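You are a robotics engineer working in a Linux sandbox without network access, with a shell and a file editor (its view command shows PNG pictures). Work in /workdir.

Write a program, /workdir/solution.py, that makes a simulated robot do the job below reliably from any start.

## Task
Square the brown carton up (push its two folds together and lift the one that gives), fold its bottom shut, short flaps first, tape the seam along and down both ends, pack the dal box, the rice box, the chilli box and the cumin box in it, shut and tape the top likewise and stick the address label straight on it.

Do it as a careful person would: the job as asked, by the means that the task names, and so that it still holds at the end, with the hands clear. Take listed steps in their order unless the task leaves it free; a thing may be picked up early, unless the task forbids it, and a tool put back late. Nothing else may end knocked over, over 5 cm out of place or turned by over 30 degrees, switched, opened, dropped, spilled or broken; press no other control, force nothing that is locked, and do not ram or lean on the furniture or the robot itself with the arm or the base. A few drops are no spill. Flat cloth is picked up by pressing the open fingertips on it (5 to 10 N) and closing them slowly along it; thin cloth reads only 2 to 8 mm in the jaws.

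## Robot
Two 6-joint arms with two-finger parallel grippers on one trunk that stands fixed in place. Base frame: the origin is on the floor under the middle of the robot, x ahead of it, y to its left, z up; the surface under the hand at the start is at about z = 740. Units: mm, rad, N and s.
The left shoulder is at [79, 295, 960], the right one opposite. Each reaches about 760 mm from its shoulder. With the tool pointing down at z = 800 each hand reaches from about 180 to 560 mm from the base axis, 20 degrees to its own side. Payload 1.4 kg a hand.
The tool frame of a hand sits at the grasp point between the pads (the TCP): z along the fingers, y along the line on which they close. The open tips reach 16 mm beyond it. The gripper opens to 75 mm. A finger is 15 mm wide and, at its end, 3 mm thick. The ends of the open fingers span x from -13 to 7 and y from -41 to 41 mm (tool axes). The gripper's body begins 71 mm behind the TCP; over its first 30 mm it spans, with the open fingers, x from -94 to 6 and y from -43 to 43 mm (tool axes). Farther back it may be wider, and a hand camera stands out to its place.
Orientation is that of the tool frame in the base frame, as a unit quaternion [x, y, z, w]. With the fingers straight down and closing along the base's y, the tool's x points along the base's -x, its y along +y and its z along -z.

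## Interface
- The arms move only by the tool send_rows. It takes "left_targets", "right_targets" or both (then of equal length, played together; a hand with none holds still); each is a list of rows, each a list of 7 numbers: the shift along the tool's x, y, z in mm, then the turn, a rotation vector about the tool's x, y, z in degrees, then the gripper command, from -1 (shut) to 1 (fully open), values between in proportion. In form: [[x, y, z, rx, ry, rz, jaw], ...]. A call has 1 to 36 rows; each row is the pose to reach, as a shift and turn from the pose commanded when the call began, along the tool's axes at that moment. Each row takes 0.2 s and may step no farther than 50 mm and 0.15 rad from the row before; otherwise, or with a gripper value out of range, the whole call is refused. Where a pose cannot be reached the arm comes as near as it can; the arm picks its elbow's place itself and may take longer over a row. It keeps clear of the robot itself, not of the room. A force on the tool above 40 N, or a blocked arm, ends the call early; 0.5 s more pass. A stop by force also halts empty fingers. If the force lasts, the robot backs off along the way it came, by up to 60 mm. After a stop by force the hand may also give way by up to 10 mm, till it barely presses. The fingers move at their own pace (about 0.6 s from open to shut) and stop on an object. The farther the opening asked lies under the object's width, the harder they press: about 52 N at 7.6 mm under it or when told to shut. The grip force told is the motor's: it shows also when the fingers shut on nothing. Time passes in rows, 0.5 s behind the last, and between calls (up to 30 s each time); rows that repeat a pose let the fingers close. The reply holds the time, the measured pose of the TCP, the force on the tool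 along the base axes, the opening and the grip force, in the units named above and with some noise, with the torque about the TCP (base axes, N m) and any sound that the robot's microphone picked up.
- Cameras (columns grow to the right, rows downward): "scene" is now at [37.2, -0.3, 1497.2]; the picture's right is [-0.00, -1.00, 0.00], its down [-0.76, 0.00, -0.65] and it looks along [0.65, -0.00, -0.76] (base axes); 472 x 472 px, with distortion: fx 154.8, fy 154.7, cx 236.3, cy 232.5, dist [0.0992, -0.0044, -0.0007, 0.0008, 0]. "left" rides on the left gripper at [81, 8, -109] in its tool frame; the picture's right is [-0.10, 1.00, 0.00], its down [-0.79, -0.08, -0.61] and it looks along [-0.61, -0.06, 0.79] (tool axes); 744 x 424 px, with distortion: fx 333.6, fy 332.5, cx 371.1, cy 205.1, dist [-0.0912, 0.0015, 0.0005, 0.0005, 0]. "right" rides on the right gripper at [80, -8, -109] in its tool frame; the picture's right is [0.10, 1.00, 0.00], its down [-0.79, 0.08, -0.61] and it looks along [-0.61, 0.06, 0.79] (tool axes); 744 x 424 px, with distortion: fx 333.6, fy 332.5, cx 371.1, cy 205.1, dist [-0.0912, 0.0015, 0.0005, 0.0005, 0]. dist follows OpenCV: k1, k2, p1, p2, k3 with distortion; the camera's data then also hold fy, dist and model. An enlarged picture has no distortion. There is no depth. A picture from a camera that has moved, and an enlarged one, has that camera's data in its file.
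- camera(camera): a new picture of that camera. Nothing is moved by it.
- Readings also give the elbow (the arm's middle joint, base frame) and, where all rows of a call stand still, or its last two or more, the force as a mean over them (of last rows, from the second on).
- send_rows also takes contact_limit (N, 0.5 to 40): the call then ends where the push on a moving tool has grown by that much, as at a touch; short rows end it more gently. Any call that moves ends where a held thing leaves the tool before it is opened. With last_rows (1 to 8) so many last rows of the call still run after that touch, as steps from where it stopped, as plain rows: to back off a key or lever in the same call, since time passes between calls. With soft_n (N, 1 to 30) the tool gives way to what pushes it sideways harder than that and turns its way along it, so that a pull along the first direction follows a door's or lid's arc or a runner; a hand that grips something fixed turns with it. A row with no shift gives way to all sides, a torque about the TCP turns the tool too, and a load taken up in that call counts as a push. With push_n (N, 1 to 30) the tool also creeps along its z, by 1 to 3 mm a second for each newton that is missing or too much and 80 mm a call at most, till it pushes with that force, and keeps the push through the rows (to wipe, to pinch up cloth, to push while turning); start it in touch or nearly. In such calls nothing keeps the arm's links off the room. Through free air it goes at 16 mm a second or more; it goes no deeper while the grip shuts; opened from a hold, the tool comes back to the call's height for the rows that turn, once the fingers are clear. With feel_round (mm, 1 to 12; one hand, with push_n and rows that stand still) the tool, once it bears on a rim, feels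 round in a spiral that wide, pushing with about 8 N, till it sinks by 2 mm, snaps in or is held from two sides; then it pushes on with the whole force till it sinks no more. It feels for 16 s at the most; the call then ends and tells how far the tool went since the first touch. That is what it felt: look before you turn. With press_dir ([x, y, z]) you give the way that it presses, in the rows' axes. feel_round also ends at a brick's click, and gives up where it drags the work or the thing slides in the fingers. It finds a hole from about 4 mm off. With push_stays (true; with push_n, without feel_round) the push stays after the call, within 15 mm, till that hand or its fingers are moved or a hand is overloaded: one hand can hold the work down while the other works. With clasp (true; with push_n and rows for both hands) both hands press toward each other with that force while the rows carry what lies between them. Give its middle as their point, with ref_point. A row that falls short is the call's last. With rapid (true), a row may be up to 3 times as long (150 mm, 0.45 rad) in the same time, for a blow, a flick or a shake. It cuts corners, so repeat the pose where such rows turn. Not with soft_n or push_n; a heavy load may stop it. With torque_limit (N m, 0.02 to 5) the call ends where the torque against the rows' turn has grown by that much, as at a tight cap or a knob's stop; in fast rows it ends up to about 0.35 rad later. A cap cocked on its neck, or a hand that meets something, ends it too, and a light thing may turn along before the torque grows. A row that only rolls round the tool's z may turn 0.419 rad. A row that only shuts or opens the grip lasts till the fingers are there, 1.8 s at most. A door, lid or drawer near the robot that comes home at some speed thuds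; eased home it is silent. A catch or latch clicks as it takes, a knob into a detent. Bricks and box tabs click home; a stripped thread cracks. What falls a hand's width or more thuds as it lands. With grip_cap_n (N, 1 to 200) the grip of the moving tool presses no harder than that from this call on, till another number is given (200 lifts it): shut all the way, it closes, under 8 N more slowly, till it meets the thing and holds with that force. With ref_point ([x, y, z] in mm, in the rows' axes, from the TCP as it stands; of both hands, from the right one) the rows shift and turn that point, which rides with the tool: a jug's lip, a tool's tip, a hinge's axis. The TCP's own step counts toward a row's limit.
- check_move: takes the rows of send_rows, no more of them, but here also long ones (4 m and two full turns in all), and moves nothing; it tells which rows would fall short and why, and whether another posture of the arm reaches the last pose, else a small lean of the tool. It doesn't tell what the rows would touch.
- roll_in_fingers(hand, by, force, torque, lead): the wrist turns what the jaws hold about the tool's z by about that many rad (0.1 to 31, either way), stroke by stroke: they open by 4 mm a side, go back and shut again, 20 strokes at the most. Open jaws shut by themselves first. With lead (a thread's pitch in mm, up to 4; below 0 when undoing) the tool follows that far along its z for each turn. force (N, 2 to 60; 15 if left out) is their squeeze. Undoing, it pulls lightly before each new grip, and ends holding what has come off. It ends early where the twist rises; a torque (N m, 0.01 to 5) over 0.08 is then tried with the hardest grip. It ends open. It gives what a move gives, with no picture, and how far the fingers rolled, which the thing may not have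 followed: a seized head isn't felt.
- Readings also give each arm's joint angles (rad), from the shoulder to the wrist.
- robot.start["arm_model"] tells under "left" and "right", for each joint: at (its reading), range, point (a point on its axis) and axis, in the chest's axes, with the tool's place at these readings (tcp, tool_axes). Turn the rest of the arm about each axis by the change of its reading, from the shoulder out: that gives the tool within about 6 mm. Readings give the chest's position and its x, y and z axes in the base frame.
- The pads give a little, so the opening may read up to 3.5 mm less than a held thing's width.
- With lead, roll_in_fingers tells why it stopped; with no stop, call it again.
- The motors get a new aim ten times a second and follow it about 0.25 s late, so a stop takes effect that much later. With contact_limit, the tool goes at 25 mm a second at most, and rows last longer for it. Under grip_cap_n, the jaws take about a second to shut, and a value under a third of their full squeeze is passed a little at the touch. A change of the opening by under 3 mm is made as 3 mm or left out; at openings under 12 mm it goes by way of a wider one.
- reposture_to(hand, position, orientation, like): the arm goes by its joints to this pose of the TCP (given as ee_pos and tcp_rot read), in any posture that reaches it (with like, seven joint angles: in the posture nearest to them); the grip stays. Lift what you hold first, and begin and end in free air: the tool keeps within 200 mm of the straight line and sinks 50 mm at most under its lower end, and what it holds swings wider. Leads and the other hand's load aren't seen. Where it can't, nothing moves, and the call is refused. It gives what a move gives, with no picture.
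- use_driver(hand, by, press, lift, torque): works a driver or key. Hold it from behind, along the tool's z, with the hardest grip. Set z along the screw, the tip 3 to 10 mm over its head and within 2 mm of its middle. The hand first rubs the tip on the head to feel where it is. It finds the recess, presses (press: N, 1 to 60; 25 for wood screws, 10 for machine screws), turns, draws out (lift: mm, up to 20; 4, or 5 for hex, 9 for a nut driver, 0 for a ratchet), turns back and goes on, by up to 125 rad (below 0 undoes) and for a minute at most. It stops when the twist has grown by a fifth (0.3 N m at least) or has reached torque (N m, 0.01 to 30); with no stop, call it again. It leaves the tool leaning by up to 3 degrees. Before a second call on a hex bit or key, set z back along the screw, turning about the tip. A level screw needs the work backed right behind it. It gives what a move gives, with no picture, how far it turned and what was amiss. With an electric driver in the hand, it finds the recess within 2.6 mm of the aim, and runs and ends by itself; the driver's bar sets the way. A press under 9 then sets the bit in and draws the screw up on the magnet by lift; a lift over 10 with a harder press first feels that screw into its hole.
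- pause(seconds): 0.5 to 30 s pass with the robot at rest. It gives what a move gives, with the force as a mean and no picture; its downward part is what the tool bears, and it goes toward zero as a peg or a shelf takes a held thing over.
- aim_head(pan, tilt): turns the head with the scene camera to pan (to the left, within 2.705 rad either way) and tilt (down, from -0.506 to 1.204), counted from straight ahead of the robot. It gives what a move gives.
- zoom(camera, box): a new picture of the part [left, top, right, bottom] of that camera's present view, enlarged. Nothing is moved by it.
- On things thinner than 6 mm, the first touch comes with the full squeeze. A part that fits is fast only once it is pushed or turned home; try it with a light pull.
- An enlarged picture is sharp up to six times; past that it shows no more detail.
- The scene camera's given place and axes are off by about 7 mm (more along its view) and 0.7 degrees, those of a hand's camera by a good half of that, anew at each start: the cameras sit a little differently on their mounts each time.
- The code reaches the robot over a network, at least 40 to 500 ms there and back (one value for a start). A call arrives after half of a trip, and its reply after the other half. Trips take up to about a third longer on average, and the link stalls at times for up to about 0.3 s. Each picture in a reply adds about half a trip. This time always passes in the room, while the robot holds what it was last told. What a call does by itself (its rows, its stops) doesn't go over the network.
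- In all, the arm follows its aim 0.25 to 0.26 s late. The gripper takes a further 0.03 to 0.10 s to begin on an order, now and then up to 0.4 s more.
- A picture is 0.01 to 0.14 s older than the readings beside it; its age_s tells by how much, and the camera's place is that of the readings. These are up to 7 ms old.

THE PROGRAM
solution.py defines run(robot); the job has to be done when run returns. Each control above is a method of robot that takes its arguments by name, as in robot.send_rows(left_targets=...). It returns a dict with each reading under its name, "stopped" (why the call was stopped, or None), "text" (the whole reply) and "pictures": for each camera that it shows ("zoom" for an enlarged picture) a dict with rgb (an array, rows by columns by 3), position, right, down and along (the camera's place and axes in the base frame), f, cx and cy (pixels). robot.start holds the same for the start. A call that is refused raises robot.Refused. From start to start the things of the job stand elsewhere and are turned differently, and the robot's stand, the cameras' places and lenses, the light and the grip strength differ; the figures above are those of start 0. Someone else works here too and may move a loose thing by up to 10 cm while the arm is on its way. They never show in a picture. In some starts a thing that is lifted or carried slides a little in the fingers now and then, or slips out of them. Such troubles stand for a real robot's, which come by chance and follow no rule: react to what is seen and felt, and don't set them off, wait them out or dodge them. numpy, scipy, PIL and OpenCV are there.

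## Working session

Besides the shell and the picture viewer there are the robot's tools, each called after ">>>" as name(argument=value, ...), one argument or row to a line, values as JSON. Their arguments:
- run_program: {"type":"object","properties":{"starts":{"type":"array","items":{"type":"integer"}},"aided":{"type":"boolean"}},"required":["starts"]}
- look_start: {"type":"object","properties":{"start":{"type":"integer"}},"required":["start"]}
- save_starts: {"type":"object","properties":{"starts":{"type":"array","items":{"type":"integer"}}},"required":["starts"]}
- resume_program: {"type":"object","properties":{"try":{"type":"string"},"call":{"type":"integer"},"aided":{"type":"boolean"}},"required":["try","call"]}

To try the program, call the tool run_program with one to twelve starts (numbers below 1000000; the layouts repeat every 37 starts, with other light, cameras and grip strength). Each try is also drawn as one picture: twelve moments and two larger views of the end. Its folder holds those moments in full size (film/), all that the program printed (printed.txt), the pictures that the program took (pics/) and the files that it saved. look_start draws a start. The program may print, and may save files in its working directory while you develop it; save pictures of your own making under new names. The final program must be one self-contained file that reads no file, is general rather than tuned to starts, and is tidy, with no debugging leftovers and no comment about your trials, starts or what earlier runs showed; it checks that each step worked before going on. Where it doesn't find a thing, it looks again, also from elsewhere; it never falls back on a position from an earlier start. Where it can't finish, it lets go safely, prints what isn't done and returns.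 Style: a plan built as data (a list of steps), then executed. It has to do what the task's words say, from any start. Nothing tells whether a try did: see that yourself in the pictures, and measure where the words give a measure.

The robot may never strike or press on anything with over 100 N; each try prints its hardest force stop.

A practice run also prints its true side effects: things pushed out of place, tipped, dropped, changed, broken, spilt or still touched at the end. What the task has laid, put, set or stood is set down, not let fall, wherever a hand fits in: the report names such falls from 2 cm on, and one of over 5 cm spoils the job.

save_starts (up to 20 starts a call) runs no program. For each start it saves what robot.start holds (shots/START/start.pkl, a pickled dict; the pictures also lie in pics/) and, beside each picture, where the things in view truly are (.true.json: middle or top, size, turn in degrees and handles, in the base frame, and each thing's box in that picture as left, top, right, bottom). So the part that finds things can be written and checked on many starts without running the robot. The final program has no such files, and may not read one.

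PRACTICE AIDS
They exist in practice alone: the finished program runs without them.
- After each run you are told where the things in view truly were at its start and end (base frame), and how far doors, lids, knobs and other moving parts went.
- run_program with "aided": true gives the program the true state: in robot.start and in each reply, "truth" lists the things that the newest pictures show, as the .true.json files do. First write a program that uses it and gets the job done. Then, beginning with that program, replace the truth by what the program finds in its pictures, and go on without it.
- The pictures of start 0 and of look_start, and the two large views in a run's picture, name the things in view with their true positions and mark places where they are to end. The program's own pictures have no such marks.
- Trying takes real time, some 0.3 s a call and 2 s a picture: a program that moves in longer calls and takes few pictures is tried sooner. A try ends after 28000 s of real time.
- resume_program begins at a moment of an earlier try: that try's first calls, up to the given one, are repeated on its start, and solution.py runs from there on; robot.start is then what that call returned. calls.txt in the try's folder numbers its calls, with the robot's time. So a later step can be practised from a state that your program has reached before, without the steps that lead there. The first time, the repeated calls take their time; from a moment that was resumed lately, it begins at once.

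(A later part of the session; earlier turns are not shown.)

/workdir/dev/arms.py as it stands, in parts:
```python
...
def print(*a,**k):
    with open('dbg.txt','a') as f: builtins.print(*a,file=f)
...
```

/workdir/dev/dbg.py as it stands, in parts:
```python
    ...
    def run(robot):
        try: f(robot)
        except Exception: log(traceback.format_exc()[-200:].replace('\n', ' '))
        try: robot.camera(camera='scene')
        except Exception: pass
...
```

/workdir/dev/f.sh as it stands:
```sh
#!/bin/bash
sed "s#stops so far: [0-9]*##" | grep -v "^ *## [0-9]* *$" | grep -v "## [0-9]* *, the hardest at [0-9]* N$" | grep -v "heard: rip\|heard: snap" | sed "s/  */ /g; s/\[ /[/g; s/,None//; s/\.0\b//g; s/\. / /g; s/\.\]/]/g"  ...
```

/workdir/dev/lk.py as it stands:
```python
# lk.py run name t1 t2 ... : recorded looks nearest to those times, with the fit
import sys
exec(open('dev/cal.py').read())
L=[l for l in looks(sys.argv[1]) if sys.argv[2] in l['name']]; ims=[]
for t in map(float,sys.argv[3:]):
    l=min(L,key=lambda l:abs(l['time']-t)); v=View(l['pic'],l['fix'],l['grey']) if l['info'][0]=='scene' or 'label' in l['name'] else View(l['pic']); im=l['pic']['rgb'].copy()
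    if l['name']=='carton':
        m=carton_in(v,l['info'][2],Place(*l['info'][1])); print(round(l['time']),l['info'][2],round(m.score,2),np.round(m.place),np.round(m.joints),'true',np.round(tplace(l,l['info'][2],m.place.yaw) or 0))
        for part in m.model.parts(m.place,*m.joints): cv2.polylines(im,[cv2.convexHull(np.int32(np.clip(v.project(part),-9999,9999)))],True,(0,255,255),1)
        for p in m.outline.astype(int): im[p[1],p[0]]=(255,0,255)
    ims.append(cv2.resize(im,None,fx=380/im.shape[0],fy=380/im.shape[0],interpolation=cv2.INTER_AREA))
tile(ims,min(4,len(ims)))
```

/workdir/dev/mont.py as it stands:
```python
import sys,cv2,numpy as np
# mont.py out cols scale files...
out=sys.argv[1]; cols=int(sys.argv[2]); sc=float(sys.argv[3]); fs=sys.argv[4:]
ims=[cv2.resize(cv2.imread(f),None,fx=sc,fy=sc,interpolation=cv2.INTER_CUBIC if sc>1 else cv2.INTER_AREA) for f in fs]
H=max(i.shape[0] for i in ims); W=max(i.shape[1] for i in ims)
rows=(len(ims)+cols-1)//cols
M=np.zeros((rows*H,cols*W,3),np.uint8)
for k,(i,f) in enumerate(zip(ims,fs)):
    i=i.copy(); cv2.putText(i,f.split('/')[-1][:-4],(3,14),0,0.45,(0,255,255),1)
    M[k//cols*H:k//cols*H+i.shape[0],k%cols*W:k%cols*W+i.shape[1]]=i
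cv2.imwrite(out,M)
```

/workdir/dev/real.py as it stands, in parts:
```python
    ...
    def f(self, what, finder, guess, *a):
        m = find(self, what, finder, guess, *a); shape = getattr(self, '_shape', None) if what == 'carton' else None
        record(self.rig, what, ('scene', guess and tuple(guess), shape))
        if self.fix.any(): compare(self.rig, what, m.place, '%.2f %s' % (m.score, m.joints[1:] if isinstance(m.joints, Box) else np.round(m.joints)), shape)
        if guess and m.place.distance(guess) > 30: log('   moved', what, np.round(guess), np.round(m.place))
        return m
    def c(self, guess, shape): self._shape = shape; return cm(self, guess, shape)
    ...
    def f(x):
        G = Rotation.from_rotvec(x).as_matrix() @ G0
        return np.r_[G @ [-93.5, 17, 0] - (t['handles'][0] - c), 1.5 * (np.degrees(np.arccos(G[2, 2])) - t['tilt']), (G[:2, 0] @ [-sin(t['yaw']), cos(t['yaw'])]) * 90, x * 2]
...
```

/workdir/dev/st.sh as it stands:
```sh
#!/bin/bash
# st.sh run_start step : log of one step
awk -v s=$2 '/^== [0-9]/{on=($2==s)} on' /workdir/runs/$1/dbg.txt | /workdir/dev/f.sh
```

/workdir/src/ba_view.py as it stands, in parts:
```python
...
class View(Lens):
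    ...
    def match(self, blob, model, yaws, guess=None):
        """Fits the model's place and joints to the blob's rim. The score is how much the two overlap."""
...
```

View /workdir/v/a.png

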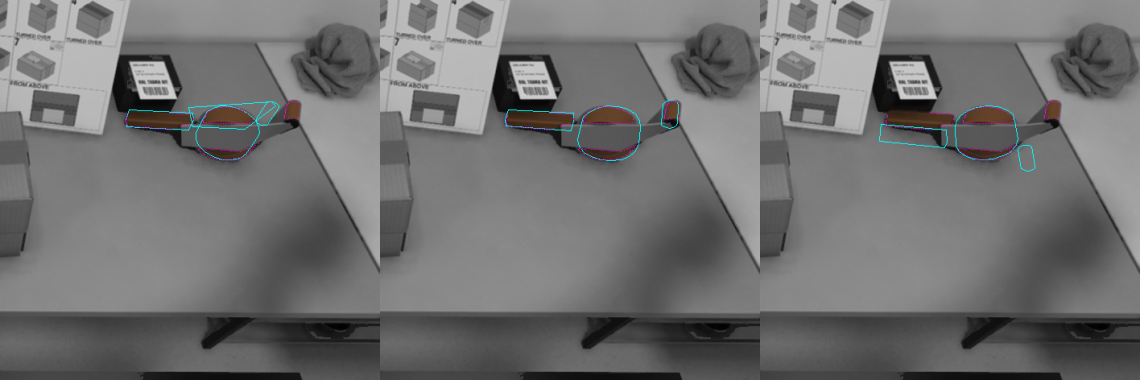

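```bash
cd /workdir; cp -r src src_bak8; cat src/d_poses.py | sed -n 1,150p; sed -n '/^class Rig/,$p' src/b_rig.py
```

```text
# ---------------------------------------------------------------- how the hands meet the things

ROLLER = {1: np.array([196.0, 33, -6]), -1: np.array([203.0, -33, -6])}  # in the tool's axes, by the gun's face
ROLLER_RADIUS, ROLLER_SIDE, ROLLER_SAG = 12, 29, 8
GUN_MIDDLE, GUN_WEIGHT = np.array([70.0, 0, -6]), 3.8


def eased(hand, p, R, point=(0, 0, 0), room=0):
    """Goal with the point of the tool at p, tilted outward as far as the wrist needs, also to draw back by room."""
    across = heading(bearing(p - arm_base(hand)) - 90)
    goals = [Goal(p - tilted @ point, tilted) for tilted in (rot(across, a) @ R for a in range(0, 70, 3))]
    return next((g for g in goals if all(solve(hand, g.p - d * g.R[:, 2], g.R)[1] > 3 for d in {0, room})), goals[0])


def handiest(hand, tip, turns, enough):
    """The first of the turns that leaves the joints enough margin with the fingertips at tip, or else the best one."""
    tried = []
    for R in turns:
        tried.append((solve(hand, tip - R @ FINGERTIP, R)[1], R))
        if tried[-1][0] > enough:
            break
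    return max(tried, key=lambda way: way[0])[1]


def margin(goals):
    return min(solve(h, g.p, g.R)[1] for h, g in goals.items())


def on_gun(place, taping, lift=0, held=False, gap=None):
    """The right hand on the handle of the lying gun; for taping its camera faces the roller."""
    R = tool(-Z, place.e if taping else -place.e)
    p, R, _ = eased('right', place.at(0 if taping else -25, 0, 763 + lift), R)
    return {'right': loaded('right', p, R, [(held * GUN_WEIGHT * Z, place.at(GUN_MIDDLE[0], 0, p[2]))], gap)}


def rolling(c, face, s, t, z, force=(0, 0, 0)):
    """The gun with its roller at (s, t, z) of the carton: upright, or level if it lay with its plate up (face -1)."""
    R = tool(c.f, heading(c.yaw, 87 if face > 0 else 34) * [-face, -face, 1])
    at = c.at(s, t, z)
    p = at - R @ ROLLER[face]
    return {'right': loaded('right', p, R, [(GUN_WEIGHT * Z, p + R @ GUN_MIDDLE), (np.array(force), at)])}


def holding(c, z, down, back=0, s=55, t=0, away=0):
    """The left fingers flat on both long flaps."""
    R = tool(heading(c.yaw + 189, 20))
    tip = c.at(s, t, z + 2)
    return {'left': loaded('left', tip - R @ [7, 0, 16], R, [(away * c.f - down * Z - back * c.e, tip)], 70)}


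def squeezing(c, line, z, force=0, out=0, twist=0, drag=0):
    """Both fingertips on opposite walls, on the line through the middle with that bearing. Twist and drag are further forces."""
    along = np.abs(c.local(c.at() + heading(line)))
    radius = 1 / max(along / [END, HALF]) + out
    goals = {}
    for h, s in SIDE.items():
        tip = c.at(0, 0, z) + s * radius * heading(line)
        arm = bearing(tip - arm_base(h))
        aim = arm - s * np.clip(s * wrap(arm - line - 90 - 90 * s), np.interp(tip[0], [300, 380], [10, -50]), 50)
        goals[h] = touch(h, tip, tool(heading(aim, np.interp(z, [810, 890], [43, 30]))), s * (twist * heading(line + 90) - force * heading(line)) + drag, 0)
    return goals


def clasping(c, z, roll, force=0, out=0, weight=0.5, loose=False):
    """The carton on a spit: the shut left fingers as a pivot, the open right ones to drive it.

    The wrists need a slant. A loose carton would shear with a slant across the open fingers, so for it that turns downward."""
    def turned(s, slant):
        aside = slant * rot(c.e, np.interp(roll, [25, 115], [38, 96])) @ c.f if loose else slant * c.f - 0.08 * Z
        axis = unit(aside - s * c.e)
        return tool(axis, rot(c.e, max(roll, 45 * s)) @ c.f) if loose else rot(axis, -s * roll) @ tool(axis, c.f)

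    goals = {}
    for h, s in SIDE.items():
        tip = c.at(s * (END + out), 0, z)
        R = handiest(h, tip, (turned(s, slant) for slant in np.r_[0.1:0.6:0.01, 0.09:-0.05:-0.01]), 7)
        goals[h] = touch(h, tip, R, -s * force * c.e + weight * Z * (force > 0), 0 if s > 0 else 64 if loose else 50)
    return goals


def shoving(c, z, force=0, off=0):
    """The left fingertips on the near wall."""
    return {'left': touch('left', c.at(0, -HALF - 4 - off, z), tool(heading(c.yaw - 105, 52), c.e), force * c.f, 0)}


def on_short_flaps(c, z, angle, off=0, force=0, hands=HANDS, t=0):
    """A fingertip on the outside of each short flap, which is folded by that angle."""
    goals = {}
    for h in hands:
        s = SIDE[h]
        up, outside = cos(angle) * Z - s * sin(angle) * c.e, sin(angle) * Z + s * cos(angle) * c.e
        R = tool(heading(c.yaw + 90 + 107 * s, np.interp(angle, [0, 60, 90, 150], [12, 15, 25, 65])))
        goals[h] = touch(h, c.at(118 * s, t, z) + 60 * up + (6 + off) * outside, R, -force * outside, 0)
    return goals


def spreading(c, z, angle, s=22, force=0):
    """A fingertip on the inside of each long flap, which leans out by that angle."""
    goals = {}
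    for h, side in SIDE.items():
        tip = c.at(s * side, -side * (77 + 68 * sin(angle)), z + 68 * cos(angle))
        goals[h] = touch(h, tip, tool(heading(c.yaw - 90 - 50 * side, 56)), -side * force * c.f, 0)
    return goals


def crease(angle):
    """How far from its fold a long flap is pushed at that angle, and how hard."""
    return np.interp(angle, [0, 40, 90], [64, 68, 61]), np.interp(angle, [0, 12, 65, 95], [0, 7.5, 7.5, 12])


def backing(angle):
    """The force that keeps the carton in place meanwhile."""
    return np.interp(angle, [0, 12, 40, 85], [0, 7.5, 7.5, 0])


def on_near_flap(c, z, angle, lever, force=0, off=0):
    """The left fingertips on the outside of the near long flap."""
    up, outside = cos(angle) * Z + sin(angle) * c.f, sin(angle) * Z - cos(angle) * c.f
    R = tool(heading(c.yaw + 225, np.interp(angle, [0, 90], [15, 45])))
    return {'left': touch('left', c.at(-28, -83, z) + lever * up + (8 + off) * outside, R, -force * outside, 0)}


def on_far_flap(c, z, angle, lever, force=0, off=0):
    """The flat of the right fingers behind the far long flap, slanting toward it as far as the wrist allows."""
    up, outside = cos(angle) * Z - sin(angle) * c.f, sin(angle) * Z + cos(angle) * c.f
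    tip = c.at(-12, 83, z) + lever * up + (11 + off) * outside
    turns = (tool(c.e - slant * outside + 0.15 * sin(angle) * c.f - 0.05 * Z, -outside) for slant in np.arange(0.22, -0.4, -0.02))
    return {'right': touch('right', tip, handiest('right', tip, turns, 4 + force / 2), -force * outside, 0)}


BRIDGE_TIP = 74, 22


def bridging(c, z, lift=0, force=0, back=0, brace=0):
    """The back edge of the right fingers, level, across both short flaps, with the wrist clear of the far long flap."""
    axis = heading(c.yaw - 4 - back / 20, 52 - lift / 10 - back / 13)
    R = rot(axis, -16) @ tool(axis, Z)
    p = c.moved(-back).at(*BRIDGE_TIP, z + lift + back / 10) - R @ [-6, 0, 16]
    return {'right': loaded('right', p, R, [(-force * Z - brace * c.f, c.at(20, 25, z))], 0)}


def prising(c, angle, floor, force=0, out=0):
    """A fingertip on each fold of the flat carton, the right one raised with its wall by that angle."""
    give = np.interp(angle, [15, 100], [0, 10])
    tips = {'left': c.at(121 - give + out, 0, floor['left'] + np.interp(angle, [40, 80], [0, 8])),
            'right': c.at(-120 - give - 170 * cos(angle) - out, 0, floor['right'] + 170 * sin(angle))}
    push = force * unit(tips['left'] - tips['right'])
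    down = np.interp(angle, [30, 50], [3, 0]) * (force > 0)
class Rig:
    """Both arms, moved through goals in the base frame."""

    def __init__(self, robot):
        self.robot = robot
        self.state = robot.start
        self.aim = {h: Goal(*self.pose(h), min(75, self.gap(h) + 0.5)) for h in HANDS}
        self.heard = ''

    def pose(self, hand):
        return np.array(self.state[hand + '_ee_pos']), Rotation.from_quat(self.state[hand + '_tcp_rot']).as_matrix()

    def tip(self, hand):
        p, R = self.pose(hand)
        return p + R @ FINGERTIP

    def gap(self, hand):
        return self.state[hand + '_finger_gap']

    def call(self, name, **arguments):
        self.state = {**self.state, **getattr(self.robot, name)(**arguments)}
        self.heard += ''.join(line for line in self.state['text'].splitlines() if line.startswith('heard'))
        return self.state

    def pause(self, seconds):
        self.call('pause', seconds=seconds)

    def move(self, *stops, step=45, turn=8, hold=0, **options):
        """Goes in straight lines through the stops, each a dict of goals by hand."""
        now = {h: self.aim[h] for h in HANDS if any(h in stop for stop in stops)}
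        rows = []
        for stop in stops:
            stop = {h: stop.get(h, now[h]) for h in now}
            stop = {h: g if g.gap is not None else g._replace(gap=now[h].gap) for h, g in stop.items()}
            spin = {h: Rotation.from_matrix(now[h].R.T @ stop[h].R).as_rotvec() for h in now}
            n = max(max(np.linalg.norm(stop[h].p - now[h].p) / step, np.degrees(np.linalg.norm(spin[h])) / turn) for h in now)
            n = max(1, int(np.ceil(n - 1e-6)))
            for k in np.arange(1, n + 1) / n:
                rows.append({h: Goal(now[h].p + k * (stop[h].p - now[h].p),
                                     now[h].R @ Rotation.from_rotvec(k * spin[h]).as_matrix(), stop[h].gap) for h in now})
            now = stop
        rows += rows[-1:] * hold
        for first in range(0, len(rows), 36):
            self.send(rows[first:first + 36], options)

    def send(self, rows, options):
        targets = {}
        for h in rows[0]:
            p, R, _ = self.aim[h]
            targets[h + '_targets'] = [[*map(float, R.T @ (row[h].p - p)),
                                        *map(float, Rotation.from_matrix(R.T @ row[h].R).as_rotvec(degrees=True)),
                                        float(np.clip(row[h].gap / 37.5 - 1, -1, 1))] for row in rows]
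        reply = self.call('send_rows', **targets, **options)
        self.aim.update(rows[-1])
        for h in HANDS:
            fell_short = re.search(r'%s hand out of reach[^(]*\b%d \(' % (h, len(rows)), reply['text'])
            if reply['stopped'] or fell_short or h in rows[0] and 'now the measured' in reply['text']:
                self.aim[h] = Goal(*self.pose(h), self.aim[h].gap)
        if reply['stopped']:
            raise (Slipped if 'left the tool' in reply['stopped'] else Trouble)('a move ended early: ' + reply['stopped'])

    def arc(self, goals):
        """Stops that lead to the goals by turning the joints evenly."""
        ends = {h: (solve(h, *self.aim[h][:2])[0], solve(h, *g[:2])[0]) for h, g in goals.items()}
        n = 1 + int(max(np.abs(b - a).max() for a, b in ends.values()) / 7)
        return [{h: Goal(*chain(h, a + (b - a) * k / n)[:2], goals[h].gap) for h, (a, b) in ends.items()}
                for k in range(1, n + 1)]

    def swing(self, goals, *stops, **options):
        self.move(*self.arc(goals), *stops, **options)

    def shifted(self, by, hands=HANDS, gap=None):
        """Goals that lie by that much from where the hands are now."""
        return {h: Goal(self.pose(h)[0] + by, self.pose(h)[1], gap) for h in hands}

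    def jaws(self, hand, gap, hold=3, **options):
        self.move({hand: self.aim[hand]._replace(gap=gap)}, hold=hold, **options)

    def rest(self, *hands):
        """Takes the hands out of the way. There, in free air, a lost aim shows and is set right."""
        self.swing({h: REST[h] for h in hands or HANDS}, hold=1)
        for h in hands or HANDS:
            (p, R), wanted = self.pose(h), Rotation.from_matrix(REST[h].R)
            if np.linalg.norm(p - REST[h].p) > 6 or np.degrees((wanted.inv() * Rotation.from_matrix(R)).magnitude()) > 2.5:
                self.call('reposture_to', hand=h, position=list(REST[h].p), orientation=list(wanted.as_quat()))
```

```bash
cd /workdir && W=130 dev/st.sh 104_start29 7 | cut -c1-150 | head -70 | tr '\n' ';' | cut -c1-3800
```

```text
== 7 tape one end and half the seam of the bottom call 196 t=414; ?eye tape gun None hand12 rise 0 [346 -508 255] err [4 -3 4]; feel 2 -20; feel 2 -2;touch t=452 l tip[448 26 929] e[46 -43 100] F[-1 -1 19] g70 | r tip[450 -94 1127] e[0 2 -9] F[1 1 -2] g22 i:([437,-28,921],-100) f; roller true [-23 1] 942 err [3 18 15]; feel 1 -8; feel 1 -4;side t=459 l tip[448 26 929] e[46 -43 100] F[0 0 19] g70 | r tip[558 -94 1087] e[3 -6 -28] F[3 1 -4] g22 i:([430,-27,921],-100) ft; roller true [-9 114] 901 err [4 15 14]; feel 0 -14; feel 0 1;feel t=470 l tip[445 22 929] e[46 -41 97] F[1 -1 20] g70 | r tip[418 -200 1085] e[-3 -27 -47] F[-1 -4 -3] g22 i:([435,-27,921],-10; roller true [-138 -2] 899 err [7 9 14];wall t=472 l tip[445 22 929] e[46 -41 97] F[-1 0 19] g70 | r tip[418 -199 1058] e[-5 -31 -49] F[-2 -5 -2] g22 i:([435,-27,921],-10; roller true [-138 -5] 871 err [4 9 14];wall t=476 l tip[444 22 929] e[46 -41 97] F[0 0 20] g70 | r tip[418 -198 1110] e[-3 -27 -58] F[-2 -6 -6] g22 i:([435,-27,921],-100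; roller true [-139 -8] 924 err [3 9 14];top t=489 l tip[448 24 932] e[30 -31 75] F[0 0 14] g70 | r tip[447 -157 1062] e[-9 -13 -34] F[-2 -3 -4] g22 i:([436,-27,921],-100); roller true [-138 -17] 875 err [7 14 7];mid t=496 l tip[451 29 932] e[33 -26 76] F[0 3 15] g70 | r tip[479 -43 1061] e[-6 -58 -36] F[-2 -9 -4] g22 i:([456,54,921],-96); roller true [-141 -15] 875 err [11 8 1]; moved carton [438 -28 80] [457 54 84];bare [-104 110] t=518 l tip[452 29 932] e[33 -25 75] F[0 2 14] g70 i:([456,55,921],-96);lag [-1 -2 -0] t=546 l tip[465 96 905] e[9 17 -6] F[-1 4 0] g0 | r tip[436 -146 905] e[4 -11 -7] F[0 -3 0] g0 i:([450,-24,921],-96;far t=583 l tip[354 -77 914] e[1 0 1] F[0 0 1] g0 | r tip[468 -79 928] e[29 14 61] F[1 1 12] g0 i:([471,-19,921],-94); ?eye carton bottom follow [489 -22 85] err [-2 19 -1];held t=598 l tip[495 32 928] e[55 -41 110] F[-1 0 20] g70 | r tip[469 -79 928] e[29 14 61] F[0 1 10] g0 i:([471,-19,921],-94);shut t=605 l tip[495 32 928] e[55 -41 110] F[0 0 20] g70 i:([471,-19,921],-94); ?eye tape gun None hand12 rise 0 [336 -532 251] err [6 -3 4]; ?eye tape gun None hand4 rise 0 [340 -525 251] err [-3 -4 4]; ?eye carton bottom 0.89 [89 89 89 89 -1 -11] [486 -23 85] err [-3 15 -1]; feel 2 -20; feel 2 -2;touch t=641 l tip[491 32 928] e[55 -41 109] F[1 0 20] g70 | r tip[505 -89 1127] e[1 2 -11] F[1 1 -1] g22 i:([470,-19,921],-94); roller true [-28 16] 941 err [-1 16 14]; feel 1 -18; feel 1 -7; feel 1 -5;side t=652 l tip[491 32 927] e[55 -41 109] F[0 0 20] g70 | r tip[595 -76 1088] e[3 -5 -31] F[3 0 -4] g22 i:([461,-18,921],-94) btf; roller true [-14 119] 901 err [8 14 13]; feel 0 -11; feel 0 -1;feel t=662 l tip[487 28 928] e[54 -38 107] F[0 0 19] g70 | r tip[468 -188 1086] e[-2 -26 -57] F[0 -4 -4] g22 i:([468,-19,921],-95); roller true [-139 -6] 899 err [5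 8 13];wall t=665 l tip[487 28 928] e[54 -38 107] F[0 0 19] g70 | r tip[464 -191 1059] e[-2 -32 -50] F[0 -5 -3] g22 i:([468,-18,921],-95); roller true [-138 -0] 874 err [9 9 15];wall t=670 l tip[487 27 928] e[54 -38 107] F[0 0 19] g70 | r tip[465 -160 1122] e[1 0 -39] F[1 1 -4] g22 i:([468,-18,921],-95); roller true [-81 -11] 942 err [-2 11 16];top t=690 l tip[491 30 931] e[35 -29 83] F[-2 0 14] g70 | r tip[464 -167 1125] e[2 3 32] F[0 0 4] g22 i:([468,-18,921],-95); roller true [-111 -13] 942 err [2 15 16];mid t=696 l tip[491 30 931] e[35 -29 83] F[-1 0 14] g70 | r tip[478 -35 1128] e[2 -1 31] F[-1 -2 4] g22 i:([468,-18,921],-95); roller true [24 -7] 941 err [5 16 14]; ?eye carton bottom 0.89 [62 89 89 89 -1 -9] [482 -21 85] err [-2 14 0];taped t=719 l tip[491 30 931] e[36 -29 83] F[0 0 14] g70 i:([468,-18,921],-95); end 58;
```

```bash
cd /workdir && cat dev/st.sh dev/f.sh; grep -n "^## " runs/104_start33/dbg.txt | cut -c1-60 | tr '\n' ';' | cut -c1-1500
```

```text
#!/bin/bash
# st.sh run_start step : log of one step
awk -v s=$2 '/^== [0-9]/{on=($2==s)} on' /workdir/runs/$1/dbg.txt | /workdir/dev/f.sh
#!/bin/bash
sed "s#stops so far: [0-9]*##" | grep -v "^ *## [0-9]* *$" | grep -v "## [0-9]* *, the hardest at [0-9]* N$" | grep -v "heard: rip\|heard: snap" | sed "s/  */ /g; s/\[ /[/g; s/,None//; s/\.0\b//g; s/\. / /g; s/\.\]/]/g" | cut -c1-${W:-190}
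```

```bash
cd /workdir && grep -E "^== |bare|seam|taped|end [0-9]|Trouble|STOP|slip|heard: thud" runs/104_start33/dbg.txt | sed -E 's/ l tip.*//; s/ r tip.*//; s/ +/ /g' | cut -c1-110 | tr '\n' ';' | cut -c1-2600; echo; W=150 dev/st.sh 104_start35 18 | sed -E 's/ F\[[^]]*\] g[0-9]+//g' | tr '\n' ';' | cut -c1-2500
```

```text
== 0 find the things call 0 t=0;== spot [449. -27. 83.] flat [457. 37. 83.] park [ 300. -560. 25.];== 1 make room call 49 t=56;== 2 square the carton up call 83 t=146;== 3 lay the tape gun ready call 119 t=252;== 4 stand the carton bottom up call 121 t=254;== 5 fold the short flaps of the bottom call 140 t=311;== 6 fold the long flaps of the bottom call 148 t=353;== 7 tape one end and half the seam of the bottom call 167 t=428;taped t=562; end 56;== 8 turn the carton round call 233 t=594;== 9 hold the flaps of the bottom down call 258 t=669;== 10 tape the other end and half of the bottom call 262 t=687;taped t=826; end 58;== 11 see that the seam of the bottom is taped all along call 330 t=858;seam [-110 -108 -106 -102 -100 -96 -94 -92 -88 -86 -82 -80 -78 -74 -72 -68 -66 -64 -60 -58 -54 -52 -50 -46 -44;taped t=1016; end 58;seam [-110 -108 -106 -104 -102 -100 -98 -96 -94 -92 -90 -88 -86 -84 -82 -80 -78 -76 -74 -72 -70 -68 -66 -64 -6;taped t=1204; end 58;seam [-110 -108 -106 -104 -102 -100 -98 -96 -94 -92 -90 -88 -86 -84 -82 -80 -78 -76 -74 -72 -70 -68 -66 -64 -6;bare [-110 110] t=1387;taped t=1521; end 58;>> Trouble: the seam is not taped all along;seam [-110 -108 -106 -104 -102 -100 -98 -96 -94 -92 -90 -88 -86 -84 -82 -80 -78 -76 -74 -72 -70 -68 -66 -64 -6;taped t=1710; end 58;seam [-110 -108 -106 -104 -102 -100 -98 -96 -94 -92 -90 -88 -86 -84 -82 -80 -78 -76 -74 -72 -70 -68 -66 -64 -6;taped t=1900; end 56;seam [-110 -108 -106 -104 -102 -100 -98 -96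 -94 -92 -90 -88 -86 -84 -82 -80 -78 -76 -74 -72 -70 -68 -66 -64 -6;taped t=2088; end 58;>> Trouble: the seam is not taped all along;seam [-110 -108 -106 -104 -102 -100 -98 -96 -94 -92 -90 -88 -86 -84 -82 -80 -78 -76 -74 -72 -70 -68 -66 -64 -6;bare [-110 110] t=2278;taped t=2479; end 58;seam [] t=2508 i:([494,-33,921],95,None);== 12 turn the carton over call 959 t=2514;== 13 pack the dal box call 985 t=2602;== 14 pack the rice box call 1002 t=2648;== 15 pack the chilli box call 1021 t=2700;== 16 pack the cumin box call 1038 t=2747;== 17 fold the short flaps of the top call 1055 t=2793;== 18 fold the long flaps of the top call 1067 t=2853;== 19 tape one end and half the seam of the top call 1091 t=2944;taped t=3070; end 100;== 20 turn the carton round call 1154 t=3101;== 21 hold the flaps of the top down call 1185 t=3188;== 22 tape the other end and half of the top call 1189 t=3205;taped t=3336; end 98;== 23 see that the seam of the top is taped all along call 1255 t=3366;seam [] t=3366 i:([442,-24,748],-99,None);== 24 stick the label on call 1258 t=3371;== 25 put the tape gun back call 1289 t=3464;== END t=3497

== 18 fold the long flaps of the top call 447 t=1043;near 10 t=1052 l tip[338 51 920] e[-12 -6 -8] | r tip[414 78 816] e[64 50 89] i:([406,10,748],88) ltf:102.2 rtf:106.8 ftf;near 40 t=1057 l tip[372 50 905] e[1 -17 17] | r tip[414 78 816] e[66 50 89] i:([406,10,748],88) ltf:102.5 rtf:106.8 ftf:35;drawn t=1067 l tip[369 48 906] e[1 -9 12] | r tip[422 -139 949] e[0 -1 -2] i:([407,8,748],88) ltf:86.9 rtf:84.5 ftf:33.8;long t=1084 l tip[378 42 843] e[53 -42 53] | r tip[504 45 893] e[4 -9 4] i:([402,11,748],88) btf:3.6;far t=1101 l tip[314 -14 829] e[1 1 0] | r tip[427 -5 847] e[33 22 63] i:([401,12,748],87) ftf:39.8; ## 1102 left hand out of reach, approached as far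 as the arm can: row 2 (row 2: the arm would meet the robot's body; short by 18 mm and 0 rad); ## 1114 stopped in row 27 (left hand): the arm was blocked (hand on something ;STOP pic 468 goal {'l': [339, 122, 769]} t=1114 l tip[477 2 878] e[0 0 0] | r tip[465 -36 841] e[0 0 0] i:([495,-68,748],3;>> Trouble: a move ended early: stopped in row 27 (left hand): the arm was blocked (hand on something outside); the commanded pose is now the measured; !! resync right [11 2 4]; !! resync left [-1 -10 19]; moved carton [399 11 87] [492 -74 26]; !! reach left 27 28 [640 31 877] [16 79 14 49 43 -43] -0 ['centre:1412', 'swing:239', 'move:213']; !! reach left 1 2 [610 8 812] [21 83 14 54 52 -48] -0 ['centre:1413', 'slide:1373', 'move:213']; !! reach left 0 14 [607 4 813] [21 81 19 51 52 -48] 0.2 ['centre:1413', 'slide:1374', 'move:213'];lag [3 -2 -5] t=1160 l tip[394 138 790] e[6 30 -16] | r tip[428 -105 814] e[7 -35 -16] i:([423,14,748],92) ltf:87.1 ftf:34;lag [2 -1 -5] t=1161 l tip[395 138 789] e[-1 32 -15] | r tip[429 -105 815] e[9 -32 -17] i:([423,14,748],92) ltf:87.1 ftf:35;lag [-1 -1 -3] t=1162 l tip[403 138 785] e[-1 35 -16] | r tip[427 -106 819] e[10 -31 -15] i:([423,14,748],92) ltf:87.1 ftf:;long t=1194 l tip[392 54 843] e[53 -31 55] | r tip[514 62 891] e[-2 0 3] i:([424,13,748],91) btf:59;far t=1211 l tip[333 -17 831] e[1 0 2] | r tip[445 -1 886] e[32 23 101] i:([428,14,748],90) ftf:53.1 btf:57.8; ## 1212 left hand out of reach, approached as far as the arm can: row 4 (row 4: the arm would meet the robot's body; short by 32 mm and 0 rad);held t=1225 l tip[424 72 869] e[66 -36 107] | r tip[445 -1 886] e[33 24 101] i:([429,14,748],90) ftf:54.1 btf:57.9;shut t=1232 l tip[415 73 839] e[57 -35 78] i:([428,14,748],90);
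```

```bash
cd /workdir && ls runs/104_start35/pics | grep png | awk -F_ '$1>=462 && $1<=470' | tr '\n' ' '; ls runs/104_start33/pics | grep png | awk -F_ '$1>=315 && $1<=332' | tr '\n' ' '; grep -E "^(8[0-9][0-9]|7[89][0-9]) " runs/104_start33/err.txt | cut -c1-150; awk '$1>=463 && $1<=468' runs/104_start35/calls.txt | cut -c1-200
```

```text
463_left.png 466_zoom.png 468_left.png 316_zoom.png 826 carton bottom 0.92 [89. 89. 89. 89. -1. -0.] [445. -26.  82.] [ 1.  1. -0.]
856 tape gun None 0.92 0 [ 309. -546.   30.] [-2. -4.  1.]
858 carton bottom 0.93 [ 89.  89.  89.  89.   0. -13.] [465. -26.  82.] [ 3. 21.  0.]
858 carton bottom 0.93 [ 89.  89.  89.  89.   0. -12.] [463. -26.  82.] [ 3. 19.  0.]
880 carton bottom 0.92 [89. 89. 89. 89. -1. -0.] [445. -26.  82.] [ 0.  1. -0.]
880 tape gun None 0.92 0 [ 309. -546.   30.] [-2. -4.  1.]
890 tape gun None hand12 rise 0 [ 296. -574.   24.] [-28.  14.  -5.]
893 tape gun None hand4 rise 0 [ 304. -568.   25.] [-17.  12.  -4.]
463 1100.7 s send_rows
464 1101.7 s send_rows
465 1101.8 s zoom
466 1107.9 s send_rows
467 1114.4 s send_rows
468 1114.5 s zoom
```

```bash
cd /workdir && sed -n 1,50p src/bc_models.py; python3 dev/lk.py 104_start33 carton 826 858; cp v/a.png v/b.png; python3 dev/mont.py v/c.png 1 0.8 runs/104_start35/pics/467_zoom.png 2>/dev/null || ls runs/104_start35/pics | grep -E "^46"
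```

```text
# ---------------------------------------------------------------- what the things look like

# parts(place, *joints) gives convex parts, of which the first few may show only faintly and the last few hide the others;
# a joint has a usual value and a spread
Model = namedtuple('Model', 'parts joints faint hiding', defaults=[0, 0])


def block(place, s, t, z):
    return place.points(list(product(s, t, z)))


def upright(top):
    """The carton with the side to be shut at that height. Its joints are its near, far, left and right flap, its shear
    and, while it stands on its other flaps, how far the near one of those is bent in."""
    def parts(c, near, far, left, right, shear, foot=0):
        flap = lambda a: ((0, top), (FLAP * sin(a), top + FLAP * cos(a)))
        section = ((-HALF, top), (HALF, top), (HALF, TABLE), (FLAP * sin(foot) - HALF, TABLE), (-HALF, top - HEIGHT + 1))
        local = [[(s, t, z) for s in (-END, END) for t, z in section],
                 *[[(s, way * (HALF - d), z) for s in (3 - END, END - 3) for d, z in flap(a)] for way, a in ((-1, near), (1, far))],
                 *[[(way * (END - d), t, z) for t in (3 - HALF, HALF - 3) for d, z in flap(a)] for way, a in ((1, left), (-1, right))]]
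        return [c.points(np.array(part) @ [X, [sin(shear), cos(shear), 0], Z]) for part in local]
    return parts


def lying(c, angle):
    """The carton on its long wall, with its short walls raised by the angle."""
    angle = np.clip(angle, -5, 125)
    layers = ((0, 4), (0, 11), (-172 * cos(angle), 6 + 172 * sin(angle)))
    return [c.points([(s + shift, t, TABLE + z) for s in (-121, 121) for t in (-137, 137) for shift, z in layers])]


UP, AJAR, DOWN, LOOSE, RIGID = (0, 2), (55, 8), (89, 0.3), (0, 10), (0, 0.3)
LONG_FLAPS = ((DOWN, DOWN), (AJAR, DOWN), *product((AJAR, UP), repeat=2))
CARTON = {'lying': [Model(lying, [angle]) for angle in ((2, 0.3), (35, 10), (80, 10))],
          'stand': [Model(upright(FACE['bottom']), [UP, UP, UP, UP, (shear, 10)]) for shear in (0, -20, 20)],
          'bottom ajar': [Model(upright(FACE['bottom']), [UP, UP, *short, LOOSE]) for short in product((DOWN, UP), repeat=2)],
          'bottom': [Model(upright(FACE['bottom']), [*long, DOWN, DOWN, RIGID, (2, 5)]) for long in LONG_FLAPS],
          'open': [Model(upright(FACE['top']), [UP, UP, UP, UP, RIGID])],
          'top': [Model(upright(FACE['top']), [*long, DOWN, DOWN, RIGID]) for long in LONG_FLAPS]}
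CARTON['top ajar'] = CARTON['open'] + [Model(upright(FACE['top']), [UP, UP, AJAR, AJAR, RIGID])] + CARTON['top']
BOX_COLOURS = {'dal': 'yellow', 'rice': 'blue', 'chilli': 'red', 'cumin': 'green'}


def cuboid(size, top, spread):
    """A block, and its top face, which keeps its colour best. It may seem to lie higher or lower."""
    s, t = np.outer(size[:2], [-0.5, 0.5])
    return Model(lambda place, z: [block(place, s, t, (z - size[2], z)), block(place, s, t, (z,))], [(top, spread)], 1)

826 bottom 0.92 [445. -26.  82.] [89. 89. 89. 89. -1. -0.] true [444. -26.  82.]
858 bottom 0.93 [465. -26.  82.] [ 89.  89.  89.  89.   0. -13.] true [444. -26.  82.]
460_zoom.json
460_zoom.png
461_zoom.json
461_zoom.png
463_left.json
463_left.png
466_zoom.json
466_zoom.png
468_left.json
468_left.png
```

View /workdir/v/b.png

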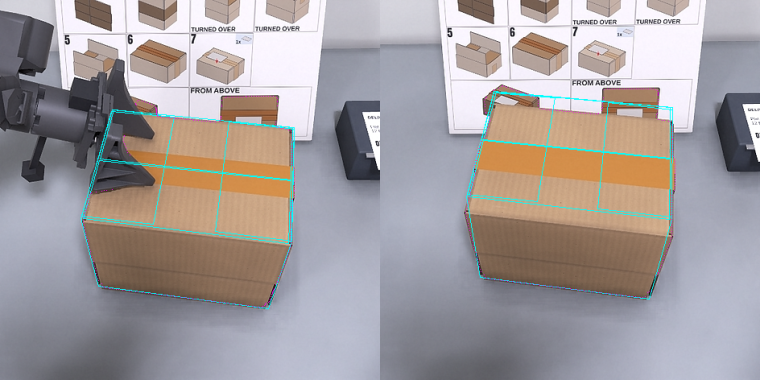

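```bash
cd /workdir && P=runs/104_start35/pics; python3 dev/mont.py v/a.png 3 0.75 $P/461_zoom.png $P/466_zoom.png $P/468_left.png; grep -n "1114\|1102\|1101" runs/104_start35/dbg.txt | cut -c1-420 | head; grep -E "^110" runs/104_start35/err.txt
```

```text
81:feel t=655 l tip[406  65 924] e[ 48 -35  83] F[-1  0 18] g70 | r tip[ 412 -155 1101] e[ -1 -27 -49] F[-1 -3 -3] g22 i:([412,11,921],88,None)
131:far t=1101 l tip[314 -14 829] e[1 1 0] F[-1  0  1] g0 | r tip[427  -5 847] e[33 22 63] F[ 1  0 11] g0 i:([401,12,748],87,None) ftf:39.8
132:  ## 1102 left hand out of reach, approached as far as the arm can: row 2 (row 2: the arm would meet the robot's body; short by 18.0 mm and 0.0 rad)
133:  ## 1114 stopped in row 27 (left hand): the arm was blocked (hand on something 
134:STOP pic 468 goal {'l': [339, 122, 769]} t=1114 l tip[477   2 878] e[0 0 0] F[-2  1  1] g70 | r tip[465 -36 841] e[0 0 0] F[-1 -2  2] g0 i:([495,-68,748],33,None) ftf:33.3 btf:85.1
1102 carton top follow [399.  11.  87.] [-1. -2.  0.]
```

View /workdir/v/a.png

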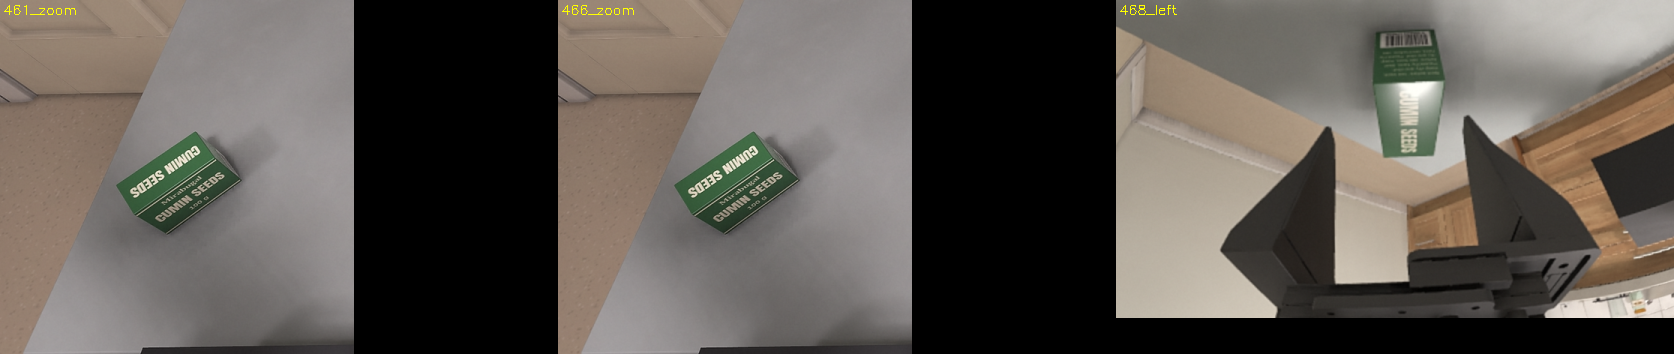

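```bash
cd /workdir && cat > dev/pz.py <<'E'
# pz.py RUN_startN t1 t2 .. : zoom/hand pictures nearest those times -> v/a.png
import sys,glob,subprocess,re
d='runs/'+sys.argv[1]
calls=[l.split() for l in open(d+'/calls.txt') if re.match(r'\d+ ',l)]
ts=[float(c[1]) for c in calls if c[3] in('zoom','camera')]
fs=sorted(glob.glob(d+'/pics/*.png'),key=lambda f:int(f.split('/')[-1].split('_')[0]))
fs=fs[len(fs)-len(ts):]
out=[fs[min(range(len(ts)),key=lambda i:abs(ts[i]-float(t)))] for t in sys.argv[2:]]
print(len(ts),len(fs),out)
subprocess.run(['python3','dev/mont.py','v/a.png',str(len(out)),'0.75',*out])
E
python3 dev/pz.py 104_start35 1101.8 1114.5
```

```text
173 173 ['runs/104_start35/pics/518_zoom.png', 'runs/104_start35/pics/521_zoom.png']
```

View /workdir/v/a.png

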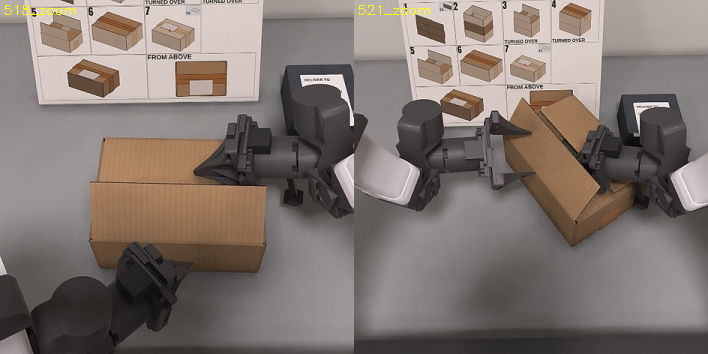

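```bash
cd /workdir && for d in runs/104_start* runs/098_start* runs/091_start*; do grep -E "^far t" $d/dbg.txt | sed -E 's/.*None\)//' | tr -d '\n'; echo -n " |"; done | cut -c1-2500; echo; for d in runs/104_start* runs/098_start* ; do grep -E "^near 10" $d/dbg.txt | sed -E 's/.*l tip(\[[^]]*\]) e(\[[^]]*\]).*None\)/\1\2/; s/ +/ /g' | tr '\n' ' '; echo; done
```

```text
 | lbf:93.6 fbf:76 bbf:75.4 ftf:5.4 ftf:67.1 btf:76.2 | lw:87.7 fbf:47 ftf:2.4 ltf:64.3 rtf:64.1 ftf:-69.8 btf:3.1 | lw:87.7 lbf:92.6 rbf:94.1 fbf:51.9 ftf:4.2 btf:2.3 lbf:92.4 rbf:94 lbf:92.3 rbf:93.9 | fbf:78.9 ftf:6.7 ftf:71.1 btf:73.6 | fbf:75.3 bbf:82.3 ftf:7.1 ftf:77.8 | lbf:93.1 rbf:93.4 fbf:45.9 lbf:93 rbf:93.5 ftf:43.7 | fbf:75.2 bbf:83.2 ftf:8.3 ftf:39.8 ftf:53.1 btf:57.8 | lbf:53.6 rbf:2.7 bbf:2.4 ftf:11.5 lw:93.7 lbf:52.9 rbf:3.1 ftf:5.4 | | fbf:51.4 ftf:2.8 fbf:57.6 bbf:59.4 ftf:3.7 fbf:79 | fbf:76.8 ftf:7.8 lw:87.7 ftf:75.9 btf:84.7 lw:87.7 ftf:62.9 btf:61 | fbf:73.9 bbf:77.8 ftf:8.9 | lbf:93 rbf:92.8 fbf:45.7 ftf:4.1 ftf:42.2 | rbf:93.4 fbf:74.8 bbf:82.2 ftf:7.8 ftf:73 btf:82.6 | | | lw:87.7 fbf:42.2 ftf:50.4 | lw:87.8 rbf:93.2 fbf:51.7 | lbf:93.7 rbf:93.3 fbf:78.5 ftf:7.5 ftf:67.3 btf:81.7 | lw:87.7 lbf:93.6 fbf:40.3 ftf:2.4 | lw:87.8 lbf:93.7 fbf:35.2 ftf:2.8 ltf:108.6 rtf:64 ftf:-3.3 ltf:65.1 rtf:64.2 ftf:5.1 btf:5.4 ltf:65.1 rtf:64.2 ftf:5.2 btf:5.4 ltf:65.1 rtf:64.2 ftf:5.2 btf:5.4 | fbf:73.9 ftf:7.4 ftf:67.8 btf:87.4 | fbf:46 ftf:2.8 | lw:87.7 lbf:92.5 rbf:94 fbf:52 ftf:3.8 ftf:49.9 | fbf:78.5 ftf:6.1 | fbf:78.8 ftf:6.8 ftf:73.7 btf:79.3 | lbf:92.2 rbf:92.2 fbf:76.3 ftf:8 ftf:41.4 | lw:87.7 rbf:93.7 fbf:51.7 ftf:2.6 |


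[392 60 916][-21 -10 -15] ltf:97.7 rtf:106.8 ftf:11.3 
[395 24 930][-3 -1 -1] ltf:100.1 rtf:106.9 

[344 73 914][-19 -9 -14] ltf:100.8 rtf:106.9 ftf:14.3 
[384 21 920][-19 -7 -13] ltf:100.7 rtf:106.9 ftf:9.1 
[371 20 918][-20 -7 -13] ltf:99.5 rtf:106.9 ftf:9.9 
[338 51 920][-12 -6 -8] ltf:102.2 rtf:106.8 ftf:7.6 


[353 65 919][-4 5 -9] ltf:98.9 rtf:106.9 near 10 t=1442 l tip[319 65 912] e[-21 -7 -17] F[-6 0 0] g0 | r tip[403 103 814] e[67 55 93] F[ 2 -3 18] g0 C:([304,49,792],87,90) ltf:103.3 rtf:106.9 ftf:13.6 
[386 39 913][-21 -12 -15] ltf:102.2 rtf:106.9 ftf:13.7 
[380 1 919][-19 -7 -12] ltf:102.4 rtf:106.9 ftf:9.1 
[380 53 914][-16 -9 -13] ltf:102.6 rtf:106.9 ftf:12 
[384 41 915][-20 -12 -14] ltf:100.2 rtf:106.9 ftf:12.5 


[371 39 918][-17 -10 -11] ltf:104 rtf:106.9 ftf:11.9 [411 56 931][-1 0 -1] ltf:103.5 rtf:106.9 ftf:34.6 
```

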